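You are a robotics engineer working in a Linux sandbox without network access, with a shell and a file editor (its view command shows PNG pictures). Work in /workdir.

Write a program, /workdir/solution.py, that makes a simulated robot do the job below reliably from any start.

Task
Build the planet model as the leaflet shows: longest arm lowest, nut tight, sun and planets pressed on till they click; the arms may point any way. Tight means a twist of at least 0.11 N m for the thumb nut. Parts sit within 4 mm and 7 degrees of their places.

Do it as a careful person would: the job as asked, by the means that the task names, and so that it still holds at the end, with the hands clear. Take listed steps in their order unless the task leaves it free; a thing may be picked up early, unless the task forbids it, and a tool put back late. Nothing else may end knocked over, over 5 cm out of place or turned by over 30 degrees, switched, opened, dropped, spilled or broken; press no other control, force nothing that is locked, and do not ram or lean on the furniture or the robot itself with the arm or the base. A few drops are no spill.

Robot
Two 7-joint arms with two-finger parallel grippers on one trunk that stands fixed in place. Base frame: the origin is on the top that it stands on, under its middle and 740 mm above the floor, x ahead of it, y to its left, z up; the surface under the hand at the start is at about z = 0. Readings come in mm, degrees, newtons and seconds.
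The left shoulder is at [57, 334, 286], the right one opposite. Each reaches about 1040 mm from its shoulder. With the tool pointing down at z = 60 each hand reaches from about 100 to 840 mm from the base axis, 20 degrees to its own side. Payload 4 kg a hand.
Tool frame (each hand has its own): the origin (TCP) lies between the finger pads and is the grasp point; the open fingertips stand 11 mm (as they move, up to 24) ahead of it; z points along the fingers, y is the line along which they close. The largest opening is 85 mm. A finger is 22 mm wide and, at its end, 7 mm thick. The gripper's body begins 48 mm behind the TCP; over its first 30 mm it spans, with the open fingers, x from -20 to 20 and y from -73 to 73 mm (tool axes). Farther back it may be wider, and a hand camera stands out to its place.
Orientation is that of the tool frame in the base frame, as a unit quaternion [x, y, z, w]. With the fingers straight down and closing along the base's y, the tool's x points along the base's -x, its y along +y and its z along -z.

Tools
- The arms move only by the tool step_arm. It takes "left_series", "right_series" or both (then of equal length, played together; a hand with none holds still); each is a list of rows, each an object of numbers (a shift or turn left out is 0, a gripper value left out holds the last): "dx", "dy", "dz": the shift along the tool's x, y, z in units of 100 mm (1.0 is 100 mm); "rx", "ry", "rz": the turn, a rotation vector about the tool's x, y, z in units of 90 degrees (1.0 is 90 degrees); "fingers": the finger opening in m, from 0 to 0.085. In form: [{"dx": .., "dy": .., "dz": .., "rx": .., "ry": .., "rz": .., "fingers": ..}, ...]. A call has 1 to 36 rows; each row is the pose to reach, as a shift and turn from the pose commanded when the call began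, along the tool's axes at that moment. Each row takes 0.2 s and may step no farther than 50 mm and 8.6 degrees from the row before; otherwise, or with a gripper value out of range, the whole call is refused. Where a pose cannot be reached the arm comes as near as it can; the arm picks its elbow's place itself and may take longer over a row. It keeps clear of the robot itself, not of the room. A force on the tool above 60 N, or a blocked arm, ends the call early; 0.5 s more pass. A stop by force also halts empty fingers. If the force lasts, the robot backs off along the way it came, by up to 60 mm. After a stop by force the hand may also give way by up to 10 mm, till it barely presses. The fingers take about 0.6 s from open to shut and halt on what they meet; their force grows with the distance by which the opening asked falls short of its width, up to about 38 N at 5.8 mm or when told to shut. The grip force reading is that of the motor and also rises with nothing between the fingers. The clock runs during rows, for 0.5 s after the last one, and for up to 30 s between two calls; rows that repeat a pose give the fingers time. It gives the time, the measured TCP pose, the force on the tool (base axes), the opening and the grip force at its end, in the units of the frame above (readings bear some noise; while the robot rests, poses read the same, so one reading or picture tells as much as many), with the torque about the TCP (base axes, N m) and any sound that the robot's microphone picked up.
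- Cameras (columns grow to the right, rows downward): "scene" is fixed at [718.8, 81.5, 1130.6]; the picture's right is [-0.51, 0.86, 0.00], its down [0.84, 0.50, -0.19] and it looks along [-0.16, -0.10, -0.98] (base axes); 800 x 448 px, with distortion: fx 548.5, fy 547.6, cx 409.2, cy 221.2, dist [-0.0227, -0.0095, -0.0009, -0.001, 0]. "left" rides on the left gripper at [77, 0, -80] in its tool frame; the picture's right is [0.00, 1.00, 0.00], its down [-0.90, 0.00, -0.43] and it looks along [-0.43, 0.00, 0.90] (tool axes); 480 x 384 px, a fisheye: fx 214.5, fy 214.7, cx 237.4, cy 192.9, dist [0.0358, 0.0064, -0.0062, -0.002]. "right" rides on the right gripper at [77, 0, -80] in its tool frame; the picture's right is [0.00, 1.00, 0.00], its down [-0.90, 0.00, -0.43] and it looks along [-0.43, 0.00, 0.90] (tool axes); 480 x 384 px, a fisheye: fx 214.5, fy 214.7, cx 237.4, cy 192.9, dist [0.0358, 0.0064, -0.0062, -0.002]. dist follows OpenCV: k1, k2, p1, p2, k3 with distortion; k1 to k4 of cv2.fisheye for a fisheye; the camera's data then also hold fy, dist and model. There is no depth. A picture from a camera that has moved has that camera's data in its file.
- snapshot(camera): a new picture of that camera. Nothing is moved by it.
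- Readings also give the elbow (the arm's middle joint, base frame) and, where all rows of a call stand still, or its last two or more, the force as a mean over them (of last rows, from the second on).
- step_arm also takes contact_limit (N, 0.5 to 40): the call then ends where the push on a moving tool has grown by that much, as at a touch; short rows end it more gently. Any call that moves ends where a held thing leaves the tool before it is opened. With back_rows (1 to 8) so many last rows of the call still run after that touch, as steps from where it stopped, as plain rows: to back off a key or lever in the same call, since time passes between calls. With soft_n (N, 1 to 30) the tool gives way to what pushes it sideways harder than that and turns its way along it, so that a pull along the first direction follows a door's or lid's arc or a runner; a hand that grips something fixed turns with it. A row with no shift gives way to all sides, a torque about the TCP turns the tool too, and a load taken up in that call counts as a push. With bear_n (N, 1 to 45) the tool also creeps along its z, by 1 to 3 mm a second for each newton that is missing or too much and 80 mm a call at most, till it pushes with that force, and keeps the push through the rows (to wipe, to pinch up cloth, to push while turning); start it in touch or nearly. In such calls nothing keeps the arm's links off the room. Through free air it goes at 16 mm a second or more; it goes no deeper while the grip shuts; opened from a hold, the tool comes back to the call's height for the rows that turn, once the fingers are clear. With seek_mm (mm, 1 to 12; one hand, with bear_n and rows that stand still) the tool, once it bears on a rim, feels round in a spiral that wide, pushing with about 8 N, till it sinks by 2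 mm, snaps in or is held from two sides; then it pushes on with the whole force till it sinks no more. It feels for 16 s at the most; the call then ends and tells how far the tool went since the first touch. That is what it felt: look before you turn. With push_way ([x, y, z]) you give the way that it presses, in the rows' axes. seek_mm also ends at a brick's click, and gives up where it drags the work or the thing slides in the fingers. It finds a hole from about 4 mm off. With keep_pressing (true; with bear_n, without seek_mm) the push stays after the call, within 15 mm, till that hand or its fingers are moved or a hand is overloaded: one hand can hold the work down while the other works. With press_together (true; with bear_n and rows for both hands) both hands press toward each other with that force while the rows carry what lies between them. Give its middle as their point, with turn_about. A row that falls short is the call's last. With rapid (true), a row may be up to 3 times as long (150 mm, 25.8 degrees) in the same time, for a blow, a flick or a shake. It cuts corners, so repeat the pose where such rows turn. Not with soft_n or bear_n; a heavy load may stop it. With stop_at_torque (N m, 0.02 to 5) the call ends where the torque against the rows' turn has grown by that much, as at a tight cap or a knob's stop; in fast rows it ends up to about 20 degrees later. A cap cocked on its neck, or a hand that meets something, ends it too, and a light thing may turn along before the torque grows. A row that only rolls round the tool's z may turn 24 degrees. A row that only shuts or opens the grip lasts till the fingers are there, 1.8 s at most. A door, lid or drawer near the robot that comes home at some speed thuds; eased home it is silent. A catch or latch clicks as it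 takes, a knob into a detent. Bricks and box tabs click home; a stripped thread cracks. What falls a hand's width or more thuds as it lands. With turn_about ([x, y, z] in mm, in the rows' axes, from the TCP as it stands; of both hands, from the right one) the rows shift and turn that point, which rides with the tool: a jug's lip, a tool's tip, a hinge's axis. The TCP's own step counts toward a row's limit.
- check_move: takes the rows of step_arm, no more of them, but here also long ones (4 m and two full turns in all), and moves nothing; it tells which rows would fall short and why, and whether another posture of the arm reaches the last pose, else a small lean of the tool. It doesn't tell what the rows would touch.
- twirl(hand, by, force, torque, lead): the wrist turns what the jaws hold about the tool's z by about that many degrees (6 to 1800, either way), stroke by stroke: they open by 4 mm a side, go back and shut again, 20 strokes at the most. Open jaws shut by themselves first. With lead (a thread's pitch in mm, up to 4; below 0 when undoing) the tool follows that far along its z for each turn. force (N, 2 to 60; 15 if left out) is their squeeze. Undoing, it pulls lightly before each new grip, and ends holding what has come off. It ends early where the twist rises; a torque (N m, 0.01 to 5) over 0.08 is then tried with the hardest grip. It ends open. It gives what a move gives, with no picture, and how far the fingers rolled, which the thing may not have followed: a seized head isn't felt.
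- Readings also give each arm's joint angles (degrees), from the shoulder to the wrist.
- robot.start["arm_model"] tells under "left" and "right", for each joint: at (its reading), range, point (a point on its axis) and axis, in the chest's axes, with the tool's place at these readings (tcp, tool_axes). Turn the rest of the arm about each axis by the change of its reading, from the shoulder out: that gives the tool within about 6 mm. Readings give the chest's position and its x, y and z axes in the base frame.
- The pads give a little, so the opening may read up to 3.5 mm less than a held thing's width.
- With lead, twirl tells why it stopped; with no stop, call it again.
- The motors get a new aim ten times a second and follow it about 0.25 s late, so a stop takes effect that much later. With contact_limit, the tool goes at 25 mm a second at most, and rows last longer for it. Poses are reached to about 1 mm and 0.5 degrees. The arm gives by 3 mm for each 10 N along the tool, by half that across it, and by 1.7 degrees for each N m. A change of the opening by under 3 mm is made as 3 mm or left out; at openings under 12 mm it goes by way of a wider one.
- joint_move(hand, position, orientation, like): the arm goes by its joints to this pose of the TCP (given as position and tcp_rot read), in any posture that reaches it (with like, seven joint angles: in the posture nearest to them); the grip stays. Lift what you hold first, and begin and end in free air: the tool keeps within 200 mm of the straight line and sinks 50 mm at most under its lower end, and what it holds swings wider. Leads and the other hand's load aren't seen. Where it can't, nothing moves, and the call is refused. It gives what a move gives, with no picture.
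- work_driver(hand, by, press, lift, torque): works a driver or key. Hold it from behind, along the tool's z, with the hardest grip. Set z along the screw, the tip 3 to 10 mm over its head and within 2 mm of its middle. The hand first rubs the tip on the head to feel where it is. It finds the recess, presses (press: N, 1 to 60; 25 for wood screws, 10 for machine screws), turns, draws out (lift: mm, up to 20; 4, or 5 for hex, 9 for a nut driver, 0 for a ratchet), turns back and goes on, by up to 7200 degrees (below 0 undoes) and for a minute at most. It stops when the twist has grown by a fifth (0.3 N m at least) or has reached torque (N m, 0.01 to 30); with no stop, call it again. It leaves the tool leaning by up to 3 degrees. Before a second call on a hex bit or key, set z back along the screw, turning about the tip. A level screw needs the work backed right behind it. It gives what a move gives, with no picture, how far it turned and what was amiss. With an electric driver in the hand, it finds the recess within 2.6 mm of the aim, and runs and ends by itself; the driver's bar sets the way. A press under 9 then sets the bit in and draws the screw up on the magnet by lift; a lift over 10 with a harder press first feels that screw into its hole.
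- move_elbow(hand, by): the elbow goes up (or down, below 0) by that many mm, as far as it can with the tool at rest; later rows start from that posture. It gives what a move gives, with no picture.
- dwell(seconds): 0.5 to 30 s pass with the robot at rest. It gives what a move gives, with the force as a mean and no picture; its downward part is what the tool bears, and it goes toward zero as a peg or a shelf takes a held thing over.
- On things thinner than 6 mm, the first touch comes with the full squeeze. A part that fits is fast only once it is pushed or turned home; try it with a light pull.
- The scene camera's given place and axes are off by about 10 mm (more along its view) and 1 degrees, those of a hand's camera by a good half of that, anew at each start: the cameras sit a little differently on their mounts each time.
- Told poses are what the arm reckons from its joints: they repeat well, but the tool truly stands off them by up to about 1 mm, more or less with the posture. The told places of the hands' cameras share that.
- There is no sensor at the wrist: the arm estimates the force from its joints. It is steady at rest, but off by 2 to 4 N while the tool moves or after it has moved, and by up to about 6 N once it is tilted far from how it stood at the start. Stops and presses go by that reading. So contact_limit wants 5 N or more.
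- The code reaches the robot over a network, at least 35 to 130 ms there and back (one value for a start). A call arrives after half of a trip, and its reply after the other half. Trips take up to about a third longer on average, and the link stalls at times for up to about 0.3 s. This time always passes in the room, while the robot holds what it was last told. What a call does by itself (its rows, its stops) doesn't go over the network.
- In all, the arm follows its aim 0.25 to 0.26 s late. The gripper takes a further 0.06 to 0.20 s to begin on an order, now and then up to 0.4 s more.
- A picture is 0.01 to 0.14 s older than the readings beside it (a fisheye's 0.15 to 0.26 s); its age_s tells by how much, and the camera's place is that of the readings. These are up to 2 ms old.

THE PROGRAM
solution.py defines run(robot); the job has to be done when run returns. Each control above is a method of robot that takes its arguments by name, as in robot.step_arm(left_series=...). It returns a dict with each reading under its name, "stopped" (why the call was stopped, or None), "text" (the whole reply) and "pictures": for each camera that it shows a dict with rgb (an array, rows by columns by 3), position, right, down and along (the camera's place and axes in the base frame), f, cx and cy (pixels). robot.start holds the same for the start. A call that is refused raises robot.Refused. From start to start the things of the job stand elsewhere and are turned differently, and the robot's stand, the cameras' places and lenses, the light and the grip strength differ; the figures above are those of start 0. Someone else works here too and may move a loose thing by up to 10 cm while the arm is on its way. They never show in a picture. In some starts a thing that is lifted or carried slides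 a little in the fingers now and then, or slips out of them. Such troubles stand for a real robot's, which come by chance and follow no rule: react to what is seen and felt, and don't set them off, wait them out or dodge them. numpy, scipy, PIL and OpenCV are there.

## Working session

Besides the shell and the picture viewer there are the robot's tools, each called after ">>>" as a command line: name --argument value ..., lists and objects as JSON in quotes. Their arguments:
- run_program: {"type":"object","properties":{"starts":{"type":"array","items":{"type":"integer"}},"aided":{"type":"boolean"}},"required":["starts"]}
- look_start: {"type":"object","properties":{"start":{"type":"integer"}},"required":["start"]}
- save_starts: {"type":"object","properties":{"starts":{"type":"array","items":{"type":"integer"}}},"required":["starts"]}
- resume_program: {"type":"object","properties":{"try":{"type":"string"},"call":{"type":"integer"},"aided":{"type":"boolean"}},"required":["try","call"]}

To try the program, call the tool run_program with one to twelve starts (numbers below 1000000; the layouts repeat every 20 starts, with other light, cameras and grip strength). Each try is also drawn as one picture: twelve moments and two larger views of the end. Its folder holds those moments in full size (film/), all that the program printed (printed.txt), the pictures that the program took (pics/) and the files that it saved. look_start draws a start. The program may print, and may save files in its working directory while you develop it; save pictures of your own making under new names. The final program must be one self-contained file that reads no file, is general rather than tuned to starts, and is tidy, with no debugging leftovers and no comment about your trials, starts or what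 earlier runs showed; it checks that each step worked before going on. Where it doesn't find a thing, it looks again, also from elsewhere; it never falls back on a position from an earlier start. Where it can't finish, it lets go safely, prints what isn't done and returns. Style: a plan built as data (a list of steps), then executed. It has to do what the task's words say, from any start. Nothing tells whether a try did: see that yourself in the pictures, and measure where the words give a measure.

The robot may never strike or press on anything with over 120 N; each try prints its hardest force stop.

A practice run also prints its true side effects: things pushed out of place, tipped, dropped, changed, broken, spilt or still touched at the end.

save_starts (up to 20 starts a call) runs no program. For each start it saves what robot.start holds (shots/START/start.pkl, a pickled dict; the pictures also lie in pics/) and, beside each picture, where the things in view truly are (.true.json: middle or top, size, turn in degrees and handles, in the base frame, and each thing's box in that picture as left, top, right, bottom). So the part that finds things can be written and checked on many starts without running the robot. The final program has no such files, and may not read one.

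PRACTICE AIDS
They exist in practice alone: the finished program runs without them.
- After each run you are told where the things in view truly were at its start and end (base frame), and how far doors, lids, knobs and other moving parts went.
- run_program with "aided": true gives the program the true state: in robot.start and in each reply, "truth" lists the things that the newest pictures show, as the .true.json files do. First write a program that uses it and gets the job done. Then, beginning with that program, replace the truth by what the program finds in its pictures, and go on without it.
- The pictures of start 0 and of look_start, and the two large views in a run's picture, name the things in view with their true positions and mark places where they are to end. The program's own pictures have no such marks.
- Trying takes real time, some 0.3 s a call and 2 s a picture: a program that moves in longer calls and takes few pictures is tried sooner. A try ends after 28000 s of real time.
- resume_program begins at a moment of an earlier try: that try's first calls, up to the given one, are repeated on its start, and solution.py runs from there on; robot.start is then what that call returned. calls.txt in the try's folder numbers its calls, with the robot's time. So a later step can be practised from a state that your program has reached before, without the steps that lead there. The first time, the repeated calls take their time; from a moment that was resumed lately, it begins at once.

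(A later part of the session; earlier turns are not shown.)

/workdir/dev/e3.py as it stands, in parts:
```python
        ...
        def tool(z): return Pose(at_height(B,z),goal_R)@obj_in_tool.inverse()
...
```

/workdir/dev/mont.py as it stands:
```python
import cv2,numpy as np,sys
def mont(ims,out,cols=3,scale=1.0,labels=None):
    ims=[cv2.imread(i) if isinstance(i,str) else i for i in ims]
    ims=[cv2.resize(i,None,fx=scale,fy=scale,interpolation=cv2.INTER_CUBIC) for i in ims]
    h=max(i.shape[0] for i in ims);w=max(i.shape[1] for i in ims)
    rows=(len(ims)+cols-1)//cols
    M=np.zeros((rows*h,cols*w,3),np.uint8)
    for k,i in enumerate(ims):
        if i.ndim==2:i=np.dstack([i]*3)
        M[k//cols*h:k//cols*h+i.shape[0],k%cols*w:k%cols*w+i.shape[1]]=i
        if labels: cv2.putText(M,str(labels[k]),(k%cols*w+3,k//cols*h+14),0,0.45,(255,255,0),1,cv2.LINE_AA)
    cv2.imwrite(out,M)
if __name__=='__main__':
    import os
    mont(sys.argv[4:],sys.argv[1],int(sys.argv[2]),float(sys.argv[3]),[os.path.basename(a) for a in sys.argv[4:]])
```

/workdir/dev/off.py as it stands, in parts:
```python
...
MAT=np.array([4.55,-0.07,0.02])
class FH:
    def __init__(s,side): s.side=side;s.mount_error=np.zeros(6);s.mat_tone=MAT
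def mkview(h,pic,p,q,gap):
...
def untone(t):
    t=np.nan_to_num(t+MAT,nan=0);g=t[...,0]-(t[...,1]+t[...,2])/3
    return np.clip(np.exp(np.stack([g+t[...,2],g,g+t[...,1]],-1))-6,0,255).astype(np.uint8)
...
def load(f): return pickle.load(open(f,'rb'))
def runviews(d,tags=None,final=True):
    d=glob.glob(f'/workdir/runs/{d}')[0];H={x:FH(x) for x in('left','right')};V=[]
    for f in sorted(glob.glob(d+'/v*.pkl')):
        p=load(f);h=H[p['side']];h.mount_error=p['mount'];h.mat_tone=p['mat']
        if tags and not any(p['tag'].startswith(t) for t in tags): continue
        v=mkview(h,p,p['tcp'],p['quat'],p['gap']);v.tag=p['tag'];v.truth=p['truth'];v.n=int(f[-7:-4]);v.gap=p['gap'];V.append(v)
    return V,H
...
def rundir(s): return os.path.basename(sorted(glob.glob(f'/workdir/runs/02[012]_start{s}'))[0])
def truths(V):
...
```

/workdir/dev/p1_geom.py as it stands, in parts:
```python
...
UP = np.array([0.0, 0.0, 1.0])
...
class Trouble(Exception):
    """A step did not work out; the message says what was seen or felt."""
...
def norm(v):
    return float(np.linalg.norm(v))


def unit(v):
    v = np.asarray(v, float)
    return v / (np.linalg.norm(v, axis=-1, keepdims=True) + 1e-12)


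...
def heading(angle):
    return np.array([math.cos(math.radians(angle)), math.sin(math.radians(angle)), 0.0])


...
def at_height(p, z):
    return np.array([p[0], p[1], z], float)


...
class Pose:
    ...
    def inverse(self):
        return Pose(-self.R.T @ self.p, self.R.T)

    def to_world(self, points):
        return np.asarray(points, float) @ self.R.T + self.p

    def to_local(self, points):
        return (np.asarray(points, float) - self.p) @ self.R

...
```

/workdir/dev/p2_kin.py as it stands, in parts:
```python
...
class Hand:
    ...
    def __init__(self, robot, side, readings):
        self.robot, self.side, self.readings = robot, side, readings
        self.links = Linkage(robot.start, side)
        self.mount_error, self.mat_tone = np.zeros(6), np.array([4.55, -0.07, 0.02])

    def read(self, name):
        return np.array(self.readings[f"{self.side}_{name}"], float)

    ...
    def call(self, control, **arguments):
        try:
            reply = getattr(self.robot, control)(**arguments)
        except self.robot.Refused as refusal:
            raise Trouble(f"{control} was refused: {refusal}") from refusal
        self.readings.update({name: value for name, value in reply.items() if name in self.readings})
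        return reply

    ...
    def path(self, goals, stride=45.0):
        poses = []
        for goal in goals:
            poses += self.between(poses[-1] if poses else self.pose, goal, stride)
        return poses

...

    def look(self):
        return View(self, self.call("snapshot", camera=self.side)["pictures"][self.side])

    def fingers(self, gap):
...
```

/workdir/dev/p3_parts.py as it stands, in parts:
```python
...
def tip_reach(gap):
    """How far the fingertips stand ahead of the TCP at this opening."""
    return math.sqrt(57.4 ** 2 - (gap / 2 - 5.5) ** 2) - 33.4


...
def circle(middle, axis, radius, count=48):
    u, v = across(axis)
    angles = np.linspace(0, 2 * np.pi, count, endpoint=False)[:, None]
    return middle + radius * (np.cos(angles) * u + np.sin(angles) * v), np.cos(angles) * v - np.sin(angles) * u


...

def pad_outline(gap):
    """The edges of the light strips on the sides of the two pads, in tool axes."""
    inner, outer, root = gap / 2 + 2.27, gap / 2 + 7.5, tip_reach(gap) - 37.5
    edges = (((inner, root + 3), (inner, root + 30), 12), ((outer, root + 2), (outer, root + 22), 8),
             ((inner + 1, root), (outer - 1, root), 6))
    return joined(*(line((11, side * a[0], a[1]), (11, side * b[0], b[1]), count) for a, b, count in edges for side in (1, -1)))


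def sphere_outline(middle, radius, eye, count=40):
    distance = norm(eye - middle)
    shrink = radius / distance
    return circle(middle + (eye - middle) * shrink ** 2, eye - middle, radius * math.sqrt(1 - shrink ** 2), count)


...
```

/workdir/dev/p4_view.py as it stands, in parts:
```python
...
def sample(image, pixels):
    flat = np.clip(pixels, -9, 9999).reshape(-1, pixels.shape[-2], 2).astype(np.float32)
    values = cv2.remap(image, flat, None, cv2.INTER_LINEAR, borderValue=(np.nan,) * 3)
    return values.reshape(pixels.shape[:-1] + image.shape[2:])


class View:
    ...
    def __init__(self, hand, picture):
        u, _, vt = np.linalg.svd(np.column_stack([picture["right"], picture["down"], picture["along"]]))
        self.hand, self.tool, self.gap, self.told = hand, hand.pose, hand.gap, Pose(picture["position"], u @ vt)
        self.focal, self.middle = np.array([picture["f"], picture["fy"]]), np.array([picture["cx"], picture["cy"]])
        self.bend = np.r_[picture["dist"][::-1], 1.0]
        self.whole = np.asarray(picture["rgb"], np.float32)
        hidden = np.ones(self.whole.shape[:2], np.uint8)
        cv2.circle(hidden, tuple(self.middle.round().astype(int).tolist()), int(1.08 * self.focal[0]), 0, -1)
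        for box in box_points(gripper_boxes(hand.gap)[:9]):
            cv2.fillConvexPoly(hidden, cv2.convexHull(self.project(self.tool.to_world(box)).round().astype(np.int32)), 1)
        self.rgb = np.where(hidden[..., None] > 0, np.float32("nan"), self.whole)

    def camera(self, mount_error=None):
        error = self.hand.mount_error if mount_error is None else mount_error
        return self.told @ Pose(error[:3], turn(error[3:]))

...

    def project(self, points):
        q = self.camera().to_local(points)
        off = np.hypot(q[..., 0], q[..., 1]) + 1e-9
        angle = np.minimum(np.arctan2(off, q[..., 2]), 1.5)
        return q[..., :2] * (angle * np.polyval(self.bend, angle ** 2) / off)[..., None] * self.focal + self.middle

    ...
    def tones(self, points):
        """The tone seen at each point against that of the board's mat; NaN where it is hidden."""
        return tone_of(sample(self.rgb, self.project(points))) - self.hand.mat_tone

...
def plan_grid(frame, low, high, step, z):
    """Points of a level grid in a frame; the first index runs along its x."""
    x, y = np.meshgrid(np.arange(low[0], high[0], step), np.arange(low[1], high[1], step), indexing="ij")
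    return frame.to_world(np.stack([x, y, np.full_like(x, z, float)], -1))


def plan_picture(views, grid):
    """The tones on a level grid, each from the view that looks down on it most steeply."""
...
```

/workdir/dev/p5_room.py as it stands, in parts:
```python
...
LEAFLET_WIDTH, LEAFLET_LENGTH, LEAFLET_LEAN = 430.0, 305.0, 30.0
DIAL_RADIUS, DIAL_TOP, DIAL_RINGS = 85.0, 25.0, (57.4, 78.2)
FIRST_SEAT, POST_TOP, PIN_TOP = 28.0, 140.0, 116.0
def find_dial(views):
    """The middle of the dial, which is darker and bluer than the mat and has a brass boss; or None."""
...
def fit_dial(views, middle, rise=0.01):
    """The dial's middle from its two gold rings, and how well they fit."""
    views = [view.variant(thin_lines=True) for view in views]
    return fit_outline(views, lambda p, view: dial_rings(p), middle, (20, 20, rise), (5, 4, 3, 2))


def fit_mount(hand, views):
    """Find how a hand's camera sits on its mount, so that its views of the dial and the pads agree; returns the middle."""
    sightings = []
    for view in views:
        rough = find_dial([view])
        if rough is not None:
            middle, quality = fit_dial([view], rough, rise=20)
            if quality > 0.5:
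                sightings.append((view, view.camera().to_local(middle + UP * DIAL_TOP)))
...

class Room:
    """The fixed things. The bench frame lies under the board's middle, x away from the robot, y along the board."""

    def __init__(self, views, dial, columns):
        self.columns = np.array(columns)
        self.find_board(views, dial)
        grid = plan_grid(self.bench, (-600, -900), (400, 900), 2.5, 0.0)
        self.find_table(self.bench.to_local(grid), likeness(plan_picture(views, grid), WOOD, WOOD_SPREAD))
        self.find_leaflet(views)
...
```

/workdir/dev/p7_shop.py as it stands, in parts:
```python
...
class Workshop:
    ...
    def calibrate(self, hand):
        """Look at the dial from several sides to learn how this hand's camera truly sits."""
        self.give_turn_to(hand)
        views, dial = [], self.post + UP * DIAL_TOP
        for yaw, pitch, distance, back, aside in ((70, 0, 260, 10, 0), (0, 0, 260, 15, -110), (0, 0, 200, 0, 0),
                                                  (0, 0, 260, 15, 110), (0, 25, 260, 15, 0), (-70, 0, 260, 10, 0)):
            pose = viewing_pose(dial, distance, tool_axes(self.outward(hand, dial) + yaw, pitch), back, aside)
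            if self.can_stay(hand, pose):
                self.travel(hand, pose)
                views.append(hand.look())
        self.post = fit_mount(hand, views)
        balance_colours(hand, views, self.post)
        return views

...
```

```bash
cd /workdir/dev && python3 - <<'E'
s=open('p4_view.py').read()
s=s.replace('''        self.hand, self.tool, self.gap, self.told = hand, hand.pose, hand.gap, Pose(picture["position"], u @ vt)
''','''        self.hand, self.gap, self.told = hand, hand.gap, Pose(picture["position"], u @ vt)
        hand.tool_from_camera = hand.tool_from_camera or self.told.inverse() @ hand.pose
        self.tool = self.told @ hand.tool_from_camera
''')
s=s.replace('''    def project(self, points):
        q = self.camera().to_local(points)''','''    def project(self, points, mount_error=None):
        q = self.camera(mount_error).to_local(points)''')
open('p4_view.py','w').write(s)
s=open('p2_kin.py').read()
s=s.replace('''        self.mount_error, self.mat_tone = np.zeros(6), np.array([4.55, -0.07, 0.02])''','''        self.tool_from_camera, self.mount_error, self.mat_tone = None, np.zeros(6), np.array([4.55, -0.07, 0.02])''')
s=s.replace('''    def look(self):
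''','''    def look(self):
        self.call("dwell", seconds=0.5)
''')
open('p2_kin.py','w').write(s)
s=open('p3_parts.py').read()
a=s.index('def pad_outline');b=s.index('def sphere_outline');s=s[:a]+s[b:]
open('p3_parts.py','w').write(s)
s=open('p5_room.py').read()
a=s.index('def fit_mount');b=s.index('class Room')
s=s[:a]+'''def find_pad(views, side):
    """Where the root of the light strip on a pad's side is, and the pixel at which it is seen."""
    view = views[0]
    root = Pose(view.tool.to_world([11, side * (view.gap / 2 + 4.9), tip_reach(view.gap) - 37.3]), view.tool.R)
    grid = plan_grid(root @ Pose((0, 0, 0), [[0, 0, 1], [1, 0, 0], [0, 1, 0]]), (-14, -12), (14, 32), 0.1, 0)
    light = np.nan_to_num(sample(np.min([view.whole for view in views], 0), view.project(grid))).mean(-1)
    across_strip, along_strip = np.gradient(cv2.GaussianBlur(light, (0, 0), 3))
    long_edges = cv2.blur(across_strip, (180, 1), anchor=(0, 0))
    score = np.roll(long_edges, 26, 0).clip(0) * np.roll(-long_edges, -26, 0).clip(0) * cv2.blur(along_strip, (1, 36)).clip(0)
    score[:40] = score[-40:] = score[:, 240:] = 0
    return root.p, view.project(grid.reshape(-1, 3)[score.argmax()])


def fit_mount(hand, views):
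    """Find how a camera sits on its mount, so that its views of the dial and the pads agree; returns the middle."""
    sightings = []
    for view in views:
        rough = find_dial([view])
        if rough is not None:
            middle, quality = fit_dial([view], rough, rise=20)
            if quality > 0.5:
                sightings.append((view, view.camera().to_local(middle + UP * DIAL_TOP)))
    if len(sightings) < 3:
        raise Trouble(f"the {hand.side} camera does not see the dial well enough")

    def disagreement(numbers, pads):
        dial = [view.camera(numbers[:6]).to_world(local) - [*numbers[6:], DIAL_TOP] for view, local in sightings]
        pixels = [views[0].project(root, numbers[:6]) - pixel for root, pixel in pads]
        return np.r_[np.ravel(np.divide(dial, (0.35, 0.35, 0.8))), np.ravel(pixels) / 0.25, numbers[:6] / (5, 5, 9, 0.6, 0.6, 0.6)]

    numbers = np.zeros(8)
    for sides in ((), (1, -1), (1, -1)):
        numbers = least_squares(disagreement, numbers, loss="soft_l1", f_scale=2, args=([find_pad(views, side) for side in sides],)).x
        hand.mount_error = numbers[:6]
    return at_height(numbers[6:], 0)


'''+s[b:]
open('p5_room.py','w').write(s)
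s=open('p7_shop.py').read()
s=s.replace("(0, 0, 260, 15, 110), (0, 25, 260, 15, 0), (-70, 0, 260, 10, 0)):","(0, 0, 260, 15, 110), (0, 25, 260, 15, 0), (-70, 0, 340, 10, 0),\n                                                  (-70, 0, 210, 5, 0)):")
open('p7_shop.py','w').write(s)
s=open('off.py').read()
s=s.replace("s.mat_tone=MAT","s.mat_tone=MAT;s.tool_from_camera=None")
open('off.py','w').write(s)
E
cat > t2.py <<'E'
exec(open('off.py').read())
np.set_printoptions(suppress=True,linewidth=200)
C={};E=[]
for s in range(20):
    V,H=runviews(rundir(s));T=truths(V);b=np.array(T['planet model base']['centre'])
    for side in('left','right'):
        vs=[v for v in V if v.hand.side==side and v.tag=='cal'];h=H[side];h.mount_error=np.zeros(6)
        mid=fit_mount(h,vs);C[s,side]=(h.mount_error,mid)
        pr=np.ravel([vs[0].project(r)-p for r,p in (find_pad(vs,1),find_pad(vs,-1))])
        per=np.array([fit_dial([v],mid,20)[0]-mid for v in vs])
        print(s,side[0],h.mount_error.round(2),(mid-b)[:2].round(1),pr.round(2),per.mean(0)[2].round(2),per.std(0).round(2));E.append(np.r_[h.mount_error,(mid-b)[:2],pr,per.mean(0)[2]])
pickle.dump(C,open('cals.pkl','wb'));E=np.array(E);print(E.mean(0).round(2),E.std(0).round(2))
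E
time python3 t2.py | tail -16
```

```text
12 r [ 2.   -2.96  0.95 -0.46 -0.   -0.14] [ 0.2 -0. ] [ 0.   -0.   -0.29  0.14] 0.83 [0.24 0.16 0.66]
13 l [-4.58 -1.69 -7.51 -0.37  0.7   0.05] [-0.8  0.1] [ 0.19 -0.03  0.    0.  ] 0.16 [0.33 0.27 0.37]
13 r [ 3.3   4.1   2.12 -0.02  0.32 -0.05] [-0.6 -0.6] [-0.   -0.   -0.1   0.17] 1.16 [0.38 0.47 0.27]
14 l [ 0.84 -3.66  0.3  -0.67 -0.42  0.08] [-0.6 -1.2] [ 0.21 -0.03 -0.09  0.18] 0.69 [0.56 0.45 0.43]
14 r [  4.24  -4.31 -12.5   -0.85   0.14  -0.27] [ 0.6 -0.5] [ 0.13 -0.18 -0.33  0.28] 1.4 [0.42 0.58 0.58]
15 l [-9.89 -3.04  0.95 -0.56 -0.59 -0.22] [ 1.7 -0.6] [ 0.09 -0.2  -0.16  0.38] 1.18 [0.44 0.39 0.32]
15 r [-4.87  2.51  3.05 -0.62 -0.   -0.24] [0.1 0.8] [-0.   -0.38 -0.05  0.58] 0.54 [0.15 0.4  0.32]
16 l [ 4.3   0.71  4.11 -0.4   0.26 -0.15] [-1.6  0.3] [ 0.22 -0.03 -0.3   0.15] 0.97 [0.58 0.29 0.64]
16 r [ 9.55 -5.58 -4.99 -0.67 -0.72 -0.  ] [-0.3  0.2] [0.07 0.18 0.   0.  ] 1.07 [0.4  0.65 0.63]
17 l [-7.05 -4.17  0.31 -0.84  0.58 -0.23] [0.9 0.6] [-0.09 -0.17 -0.08  0.19] 0.96 [0.63 0.21 0.44]
17 r [ 0.91 -2.   -3.72 -0.3  -0.53 -0.29] [-0.2  1. ] [ 0.2  -0.03 -0.17  0.33] 1.43 [0.11 0.62 0.78]
18 l [  0.23   0.59 -15.34  -0.42  -0.52   0.74] [-0.1  0.1] [ 0.11 -0.17 -0.4   0.42] 0.8 [0.74 0.28 0.31]
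18 r [-3.15  0.43  6.66 -0.55  0.36  0.23] [0.5 0.3] [-0.21 -0.37 -0.19  0.38] 0.55 [0.76 0.33 0.33]
19 l [ 0.55 -3.26 -7.3  -1.01  0.    0.03] [0.3 0.2] [ 0.35  0.3  -0.19 -0.02] 1.06 [0.23 0.59 0.46]
19 r [-0.74 -4.18  8.63 -0.37  0.24  1.18] [1.2 0.2] [ 0.21 -0.04 -0.31  0.16] 1.21 [0.38 0.31 0.57]
[ 0.52 -1.48 -1.05 -0.52 -0.01 -0.01 -0.1  -0.17  0.1  -0.06 -0.19  0.21  0.88] [3.64 3.04 7.51 0.36 0.41 0.35 0.77 0.67 0.12 0.16 0.14 0.17 0.34]
real	0m45.157s
user	0m44.514s
sys	0m0.734s
```

```bash
cd /workdir/dev && cat > t3.py <<'E'
exec(open('off.py').read())
np.set_printoptions(suppress=True,linewidth=200)
C=load('cals.pkl');D=[]
for s in range(20):
    V,H=runviews(rundir(s))
    for side in('left','right'):
        vs=[v for v in V if v.hand.side==side and v.tag=='cal'];h=H[side];h.mount_error,mid=C[s,side]
        si=[(v,v.camera().to_local(fit_dial([v],mid,20)[0]+UP*25)) for v in vs];D.append((vs,si,[find_pad(vs,k) for k in(1,-1)],np.r_[h.mount_error,mid[:2]]))
def go(k,top,dz,dy):
    E=[];c=0
    for vs,si,pads,x0 in D:
        R=vs[0].tool.R
        def dis(n):
            dial=[v.camera(n[:6]).to_world(l*k)-[*n[6:],top] for v,l in si]
            px=[vs[0].project(r+R@[0,sg*dy,dz],n[:6])-p for sg,(r,p) in zip((1,-1),pads)]
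            return np.r_[np.ravel(np.divide(dial,(0.35,0.35,0.8))),np.ravel(px)/0.25,n[:6]/(5,5,9,.6,.6,.6)]
        o=least_squares(dis,x0,loss='soft_l1',f_scale=2);E.append(o.x[:6]);c+=o.cost
    print(k,top,dz,dy,np.mean(E,0).round(2),np.std(E,0).round(2),round(c,1))
for a in ((1,25,0,0),(1.003,25,0,0),(1.006,25,0,0),(1,26,0,0),(1.003,25,-1,0),(1.003,25,1,0),(1.003,25,0,-.3),(1.003,25,0,.3),(1.003,25,1,-.3),(1.003,25,1,.3)): go(*a)
E
time python3 t3.py
```

```text
1 25 0 0 [ 0.53 -1.43 -1.06 -0.49 -0.01 -0.01] [3.63 3.04 7.51 0.33 0.37 0.36] 602.0
1.003 25 0 0 [ 0.53 -1.39 -1.17 -0.45 -0.02 -0.01] [3.62 3.04 7.54 0.33 0.37 0.36] 485.8
1.006 25 0 0 [ 0.53 -1.34 -1.29 -0.41 -0.02 -0.01] [3.61 3.04 7.56 0.33 0.37 0.36] 572.2
1 26 0 0 [ 0.53 -1.43 -1.18 -0.49 -0.02 -0.01] [3.62 3.05 7.54 0.33 0.36 0.36] 466.3
1.003 25 -1 0 [ 0.54 -0.94 -1.96 -0.44 -0.02 -0.  ] [3.62 3.03 7.5  0.33 0.37 0.36] 728.5
1.003 25 1 0 [ 0.54 -1.83 -0.39 -0.46 -0.02 -0.  ] [3.61 3.05 7.57 0.34 0.37 0.36] 532.7
1.003 25 0 -0.3 [ 0.53 -1.   -0.81 -0.34 -0.02 -0.01] [3.58 3.01 7.51 0.33 0.37 0.36] 459.3
1.003 25 0 0.3 [ 0.54 -1.78 -1.54 -0.57 -0.02 -0.  ] [3.65 3.07 7.56 0.34 0.37 0.36] 544.8
1.003 25 1 -0.3 [ 0.53 -1.44 -0.02 -0.34 -0.02 -0.  ] [3.58 3.02 7.54 0.33 0.37 0.36] 595.0
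1.003 25 1 0.3 [ 0.54 -2.23 -0.76 -0.57 -0.02 -0.  ] [3.64 3.08 7.59 0.34 0.37 0.36] 501.2
real	0m11.015s
user	0m10.162s
sys	0m1.010s
```

```bash
cd /workdir/dev && sed -i '$d' t3.py && cat >> t3.py <<'E'
for a in ((1,26,0,-.3),(1,26,0,-.6),(1,26,-.4,-.6),(1,26,-.5,-1),(1,26,-1,-1.3),(1,25.7,0,-.5),(.997,26.7,0,-.5),(.994,27.5,0,-.5),(1.003,25,-.3,-.6)): go(*a)
E
time python3 t3.py
```

```text
1 26 0 -0.3 [ 0.52 -1.04 -0.81 -0.37 -0.01 -0.01] [3.59 3.02 7.51 0.33 0.37 0.36] 457.5
1 26 0 -0.6 [ 0.52 -0.65 -0.44 -0.25 -0.01 -0.01] [3.56 2.99 7.49 0.33 0.37 0.36] 481.6
1 26 -0.4 -0.6 [ 0.51 -0.47 -0.75 -0.25 -0.01 -0.01] [3.56 2.99 7.48 0.33 0.37 0.36] 449.8
1 26 -0.5 -1 [ 0.51  0.09 -0.34 -0.1  -0.01 -0.01] [3.52 2.95 7.44 0.33 0.37 0.36] 472.8
1 26 -1 -1.3 [ 0.5   0.69 -0.36  0.02 -0.01 -0.01] [3.49 2.92 7.39 0.32 0.37 0.36] 465.8
1 25.7 0 -0.5 [ 0.52 -0.78 -0.53 -0.29 -0.01 -0.01] [3.57 3.   7.49 0.33 0.37 0.36] 441.2
0.997 26.7 0 -0.5 [ 0.5  -0.83 -0.53 -0.32 -0.01 -0.02] [3.58 3.   7.49 0.33 0.37 0.36] 519.9
0.994 27.5 0 -0.5 [ 0.48 -0.87 -0.51 -0.36 -0.   -0.02] [3.59 3.01 7.49 0.33 0.37 0.36] 645.9
1.003 25 -0.3 -0.6 [ 0.52 -0.48 -0.67 -0.22 -0.01 -0.01] [3.56 2.98 7.48 0.33 0.37 0.36] 456.2
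real	0m11.007s
user	0m10.472s
sys	0m0.612s
```

```bash
cd /workdir/dev && sed -i 's/side \* (view.gap \/ 2 + 4.9), tip_reach(view.gap) - 37.3/side * (view.gap \/ 2 + 3.9), tip_reach(view.gap) - 38.0/' p5_room.py && sed -i 's/DIAL_RADIUS, DIAL_TOP, DIAL_RINGS = 85.0, 25.0,/DIAL_RADIUS, DIAL_TOP, DIAL_RINGS = 85.0, 25.8,/' p5_room.py && python3 t2.py | tail -1 && cat >> off.py <<'E'
np.set_printoptions(suppress=True,linewidth=200)
def layout(s):
    C=load('/workdir/dev/cals.pkl');V,H=runviews(rundir(s))
    for x in H: H[x].mount_error=C[s,x][0]
    post=(C[s,'left'][1]+C[s,'right'][1])/2;f=f'/tmp/room{s}.pkl'
    if not os.path.exists(f): pickle.dump(vars(Room(V,post,[[57,334,0],[57,-334,0],[0,0,0]])),open(f,'wb')) if False else None
    room=Room(V,post,[[57,334,0],[57,-334,0],[0,0,0]])
    return V,room,post,truths(V)
E
cat > t1.py <<'E'
exec(open('off.py').read())
ims=[]
for s in (1,5,13,19):
    V,room,post,T=layout(s)
    grid=plan_grid(room.bench,(-330,-660),(240,560),1.5,14);im=untone(plan_picture(V,grid)).copy();ims.append(im)
mont(ims,'/tmp/a.png',2)
E
python3 t1.py
```

```text
[ 0.51  0.19 -0.42 -0.11 -0.01 -0.01 -0.1  -0.17 -0.08 -0.15 -0.01  0.12 -0.22] [3.52 2.94 7.42 0.35 0.41 0.35 0.77 0.67 0.1  0.15 0.13 0.17 0.37]
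```

View /tmp/a.png

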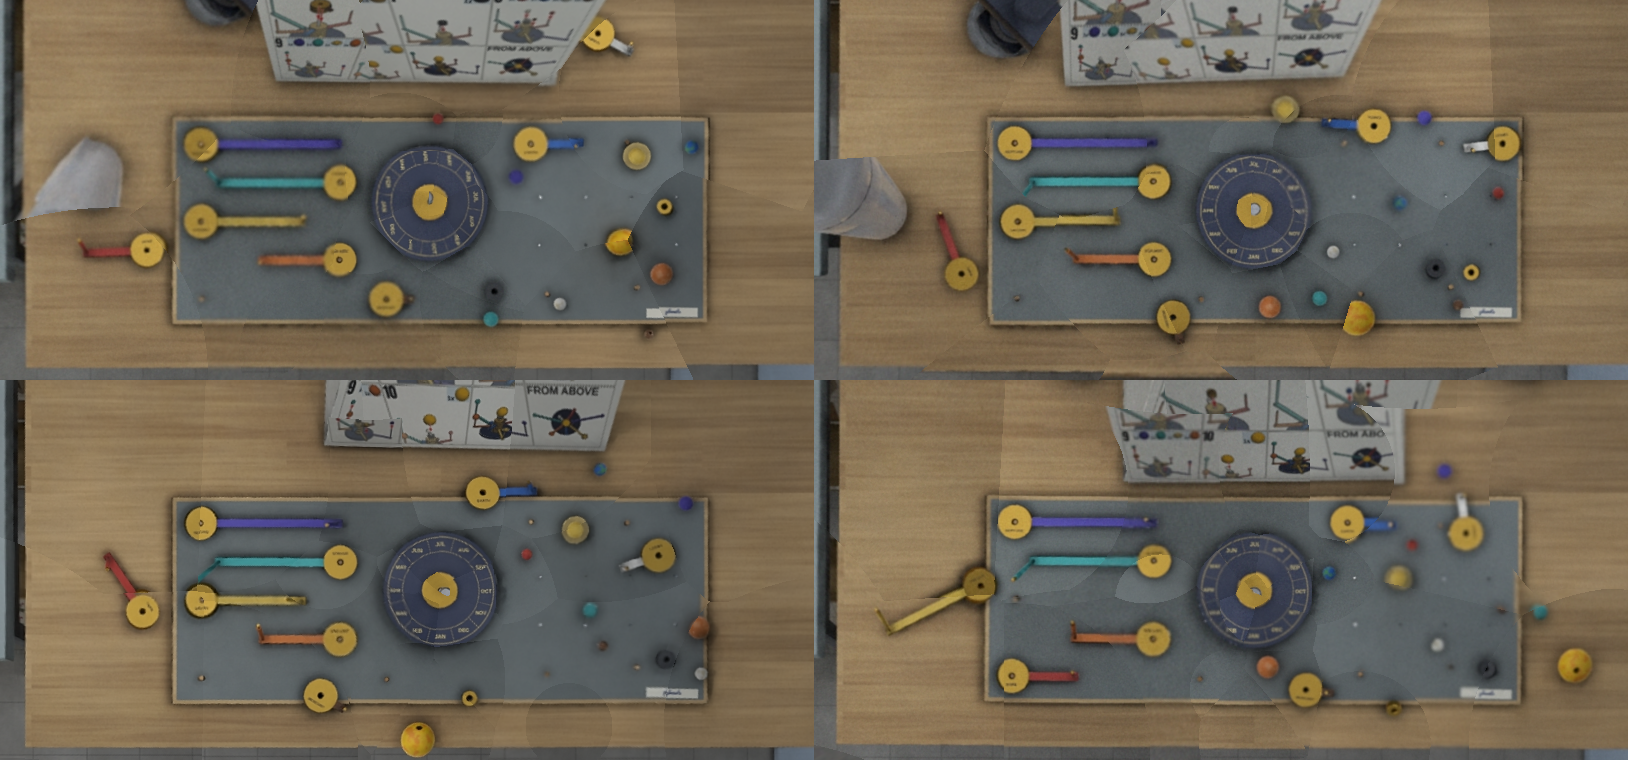

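```bash
cd /workdir/dev && cat >> off.py <<'E'
ARMLEN={236:'Neptune',212:'Uranus',181:'Saturn',147:'Jupiter',123:'Mars',104:'Earth',85:'Venus',67:'Mercury'}
def truepos(T):
    out={}
    for k,t in T.items():
        c=np.array(t['centre'])
        if k.startswith('arm'):
            L=int(k[3:]);p=c-(L/2-25)*heading(t['yaw']);p[2]=c[2]-t['size'][2]/2;out[ARMLEN[L]+' arm']=(p,t['yaw'],t['tilt'])
        elif 'ball' in k: out[k.split()[1].capitalize()]=(c,t['yaw'],t['tilt'])
        elif 'collar' in k: out['collar']=(c,t['yaw'],t['tilt'])
        else: out[k]=(c,t['yaw'],t['tilt'])
    return out
E
cat > t1.py <<'E'
exec(open('off.py').read())
from collections import defaultdict
S=defaultdict(list);C=load('cals.pkl')
for s in range(20):
    V,H=runviews(rundir(s))
    for x in H: H[x].mount_error=C[s,x][0]
    V=[v for v in V if v.tag!='start'];TP=truepos(truths(V))
    print(s,{k:t for k,(p,y,t) in TP.items() if t},[k for k in TP if k.lower() not in 'neptune arm uranus arm saturn arm jupiter arm mars arm earth arm venus arm mercury arm collar planet model base'])
    for k,(p,yaw,tilt) in TP.items():
        if 'base' in k: continue
        if 'arm' in k:
            if tilt: continue
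            sets={k:np.array([p+heading(yaw)*r+UP*7 for r in ((28,29,30) if 'Merc' in k else (32,38,44))]),'hub':circle(p+UP*9,UP,17,8)[0]}
        elif k=='collar': sets={k:circle(p+UP*6,UP,8,8)[0]} if not tilt else {}
        else: sets={k:circle(p,UP,3.5,8)[0]}
        for n,P in sets.items():
            for v in V:
                if norm(v.eye-p)<380 and unit(v.eye-p)[2]>0.7: S[n]+=[t for t in v.tones(P) if np.isfinite(t[0])]
for n,t in S.items():
    t=np.array(t);print(f'{n:12}',len(t),np.median(t,0).round(2),np.percentile(t,10,0).round(2),np.percentile(t,90,0).round(2))
E
python3 t1.py
```

```text
0 {'Mercury arm': 16, 'collar': 90} []
1 {} []
2 {'Mars arm': 4, 'collar': 23, 'Uranus': 153} []
3 {'Saturn arm': 3} []
4 {'Mercury arm': 17} []
5 {'Saturn': 7, 'Earth': 4} []
6 {'Venus arm': 11, 'Mercury arm': 13} []
7 {'Mercury arm': 19} []
8 {'Venus arm': 10, 'Earth': 39} []
9 {'Mercury arm': 19, 'Uranus': 153} []
10 {'Saturn arm': 4, 'Mars': 3} []
11 {'Venus arm': 7, 'collar': 24} []
12 {'Jupiter arm': 16, 'Mercury arm': 18} []
13 {'Earth arm': 15} []
14 {'Mercury arm': 16, 'Earth': 153} []
15 {'Uranus': 153} []
16 {'Jupiter': 152} []
17 {} []
18 {'Neptune arm': 12, 'Mercury arm': 13, 'collar': 90} []
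19 {'Saturn arm': 4, 'collar': 39} []
Neptune arm  138 [0.08 0.14 0.67] [-0.    0.13  0.64] [0.14 0.16 0.73]
hub          8070 [ 0.21  0.26 -0.79] [-0.11  0.25 -0.83] [ 0.36  0.28 -0.73]
Uranus arm   769 [ 0.2  -0.62 -0.  ] [ 0.12 -0.68 -0.01] [ 0.27 -0.55  0.01]
Saturn arm   154 [ 0.35  0.21 -0.69] [ 0.26  0.2  -0.76] [ 0.43  0.21 -0.65]
Jupiter arm  648 [ 0.13  0.54 -0.49] [ 0.04  0.52 -0.55] [ 0.21  0.56 -0.44]
Mars arm     117 [-0.06  0.83 -0.06] [-0.14  0.79 -0.09] [ 0.03  0.89 -0.05]
Earth arm    539 [-0.06 -0.43  0.51] [-0.16 -0.53  0.47] [ 0.04 -0.36  0.54]
Venus arm    150 [ 0.62  0.06 -0.02] [ 0.52  0.06 -0.03] [ 0.7   0.07 -0.02]
Neptune      813 [-0.2   0.14  0.7 ] [-0.36  0.11  0.65] [-0.08  0.16  0.74]
Uranus       1164 [ 0.04 -0.66  0.  ] [-0.15 -0.71 -0.01] [ 0.17 -0.6   0.01]
Saturn       1003 [ 0.15  0.21 -0.71] [-0.02  0.19 -0.75] [ 0.29  0.22 -0.65]
Jupiter      1196 [ 0.07  0.52 -0.45] [-0.09  0.45 -0.52] [ 0.22  0.55 -0.38]
Mars         961 [-0.35  0.83 -0.1 ] [-0.55  0.73 -0.17] [-0.19  0.91 -0.06]
Earth        1389 [-0.22 -0.44  0.19] [-0.43 -0.5  -0.09] [-0.06 -0.38  0.43]
Mercury arm  337 [-0.46  0.33 -0.29] [-0.57  0.29 -0.47] [-0.31  0.36 -0.2 ]
collar       865 [-0.05  0.24 -0.68] [-0.23  0.2  -0.76] [ 0.29  0.27 -0.52]
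```

```bash
cd /workdir/dev && cat e2.py e3.py; cat ../runs/013_start0/printed.txt | cut -c1-220 | head -90
```

```text
def run(robot):
    L,R=hands(robot)
    L.swing_to(Pose([400,380,300],tool_axes(0)));R.swing_to(Pose([430,-200,300],tool_axes(0)))
    def calib(H):
        for k,(yaw,pitch,z) in enumerate([(0,0,190),(0,25,200),(80,0,200),(-80,0,200),(-80,-20,240)]):
            H.move(Pose(np.array([480,-20,z])-heading(yaw)*25,tool_axes(yaw,pitch)),rest=1);shot(H,f'cal_{H.side}{k}')
    calib(R)
    def touch(H,tag,x,y,z0,z1,gap=0,yaw=0):
        H.move(Pose(at_height(H.pose.p,200),H.pose.R),Pose([x,y,200],tool_axes(yaw)),Pose([x,y,z0],tool_axes(yaw)),gap=gap,rest=1)
        print(tag,'before',st(H))
        r=H.feel(Pose([x,y,z1],tool_axes(yaw)),6,stride=2);print(tag,st(H,r))
        r=H.call('dwell',seconds=0.5);print(tag,'dwell',st(H,r))
    touch(R,'table',520,-480,40,10);touch(R,'board',560,-110,50,15);touch(R,'dial',480,-88,70,30);touch(R,'post',480,-20,180,150)
    touch(R,'hub',553,-170,60,25);touch(R,'bar',553,-225,60,25,yaw=90);touch(R,'pin',379,-173,140,100)
    R.move(Pose([379,-173,200],tool_axes(0)),Pose([500,-100,200],tool_axes(0)))
    for d in [.3,.3,.3,-.3,-.3,-.3,1,-1,.1,.1]:
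        a=R.pose.p;R.play([R.pose.shifted([d,d,d])]);print('step',d,(R.pose.p-a).round(2))
    R.move(Pose([400,-380,300],tool_axes(0)),gap=85)
    calib(L)
    L.move(Pose([450,100,330],tool_axes(0)))
    R.swing_to(Pose([450,-60,330],tool_axes(90,90)))
    for g in (85,28):
        L.move(Pose([450,100,330],tool_axes(0)),gap=g,rest=3);shot(R,f'envx{g}')
    for g in (28,85):
        L.move(Pose([450,100,330],tool_axes(-90)),gap=g,rest=3);shot(R,f'envy{g}')
    L.move(Pose([450,100,330],tool_axes(-90,45)),rest=3);shot(R,f'envz')
def tip(g): return 11+math.sqrt(57.4**2-(g/2-5.5)**2)-43.9-0.5
def run(robot):
    L,R=hands(robot)
    park={'left':Pose([380,400,300],tool_axes(0)),'right':Pose([380,-400,300],tool_axes(0))}
    B=np.array([480,-20,0.])
    def up(H,z=215): return Pose(at_height(H.pose.p,max(z,H.pose.p[2])),H.pose.R)
    def place(H,tag,obj_in_tool,goal_R,seat,open_):
        def tool(z): return Pose(at_height(B,z),goal_R)@obj_in_tool.inverse()
        H.move(up(H,200),Pose(at_height(tool(0).p,200),tool(0).R));H.settle(tool(146),0.5);shot(H,tag+'_over');print(tag,'over',st(H),tool(146).p.round(1))
        r=H.feel(tool(seat-3),9);print(tag,'down',st(H,r),tool(seat).p.round(1));shot(H,tag+'_down')
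        if open_:H.fingers(open_);H.move(up(H));shot(H,tag+'_after')
    H=R;obj=Pose([654.5,-96,6],turn([0,16,0])@turn(UP*75));g=Pose([0,0,3+tip(50)],tool_axes(0));t=obj@g
    H.move(Pose(at_height(t.p,200),tool_axes(75)),t.shifted(UP*40),gap=64);shot(H,'merc_pre')
    H.settle(t,0.6);r=H.fingers(0);print('grip',st(H,r));g=obj.inverse()@H.pose
    H.move(Pose(t.p+UP*40,tool_axes(75)));shot(H,'merc_held')
    B[:2]+=[-2.1,.4];place(H,'merc',g.inverse(),turn(UP*-20),28+63,64);B[:2]-=[-2.1,.4]
    R.move(up(R),park['right'])
    # collar
    H=L;c=np.array([519.8,394.5,11]);ax=heading(84)
    Rt=tool_axes(84,40);t=Pose(c-Rt[:,2]*19,Rt).shifted(UP*2)
    H.move(up(H),Pose(at_height(t.p,215),t.R),t.shifted(UP*40),gap=40);shot(H,'col_pre')
    r=H.feel(t,8);print('col',st(H,r));r=H.fingers(0);print(st(H,r));held=H.pose.inverse()@Pose(c,turn_onto(UP,ax));H.move(H.pose.shifted(UP*50));shot(H,'col_held')
    t=Pose([555,290,8+11],tool_axes(84,-30));t.p-=t.R@held.p
    H.move(Pose(at_height(t.p,100),t.R),t.shifted(UP*10));r=H.feel(t.shifted(-UP*6),8);print('col down',st(H,r));shot(H,'col_down');H.fingers(40);H.move(up(H,100));H.move(Pose([540,290,80],tool_axes(0)));shot(H,'col_flat')
    H.move(up(H))
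    # show the nut to the other hand
    t=Pose([626.5,358.7,10+tip(26)],tool_axes(0));H.move(Pose(at_height(t.p,215),t.R),t.shifted(UP*30),gap=42);H.settle(t,.5);r=H.fingers(0);print('nut',st(H,r));H.move(up(H));shot(H,'nut_held')
    H.move(Pose([450,60,330],tool_axes(0)))
    R.swing_to(Pose([450,-30,250],tool_axes(90,90)));R.move(Pose([450,50,230],tool_axes(90,90)));shot(R,'nut_side')
    H.move(Pose([450,70,330],tool_axes(-90,50)));shot(R,'nut_below')
twirl t=417.4 p=[479.4 -20.4 145. ] F=[-1.9 -0.3  0.4] M=[ 0.03 -0.34  0.01] gap=41.1 g=0.0 ['fingers rolled: 720.0', 'strokes: 5']
twirl t=475.8 p=[479.9 -20.5 143. ] F=[0.5 0.4 0.7] M=[-0.02 -0.05 -0.13] gap=40.8 g=0.1 ['fingers rolled: 720.0', 'strokes: 5']
twirl t=541.5 p=[479.5 -20.8 142.4] F=[-0.1 -0.2  0.3] M=[ 0.16 -0.07 -0.15] gap=40.5 g=0.1 ['fingers rolled: 685.0', 'strokes: 6', 'stopped: the twist at the wrist rose to the torque asked for']
```

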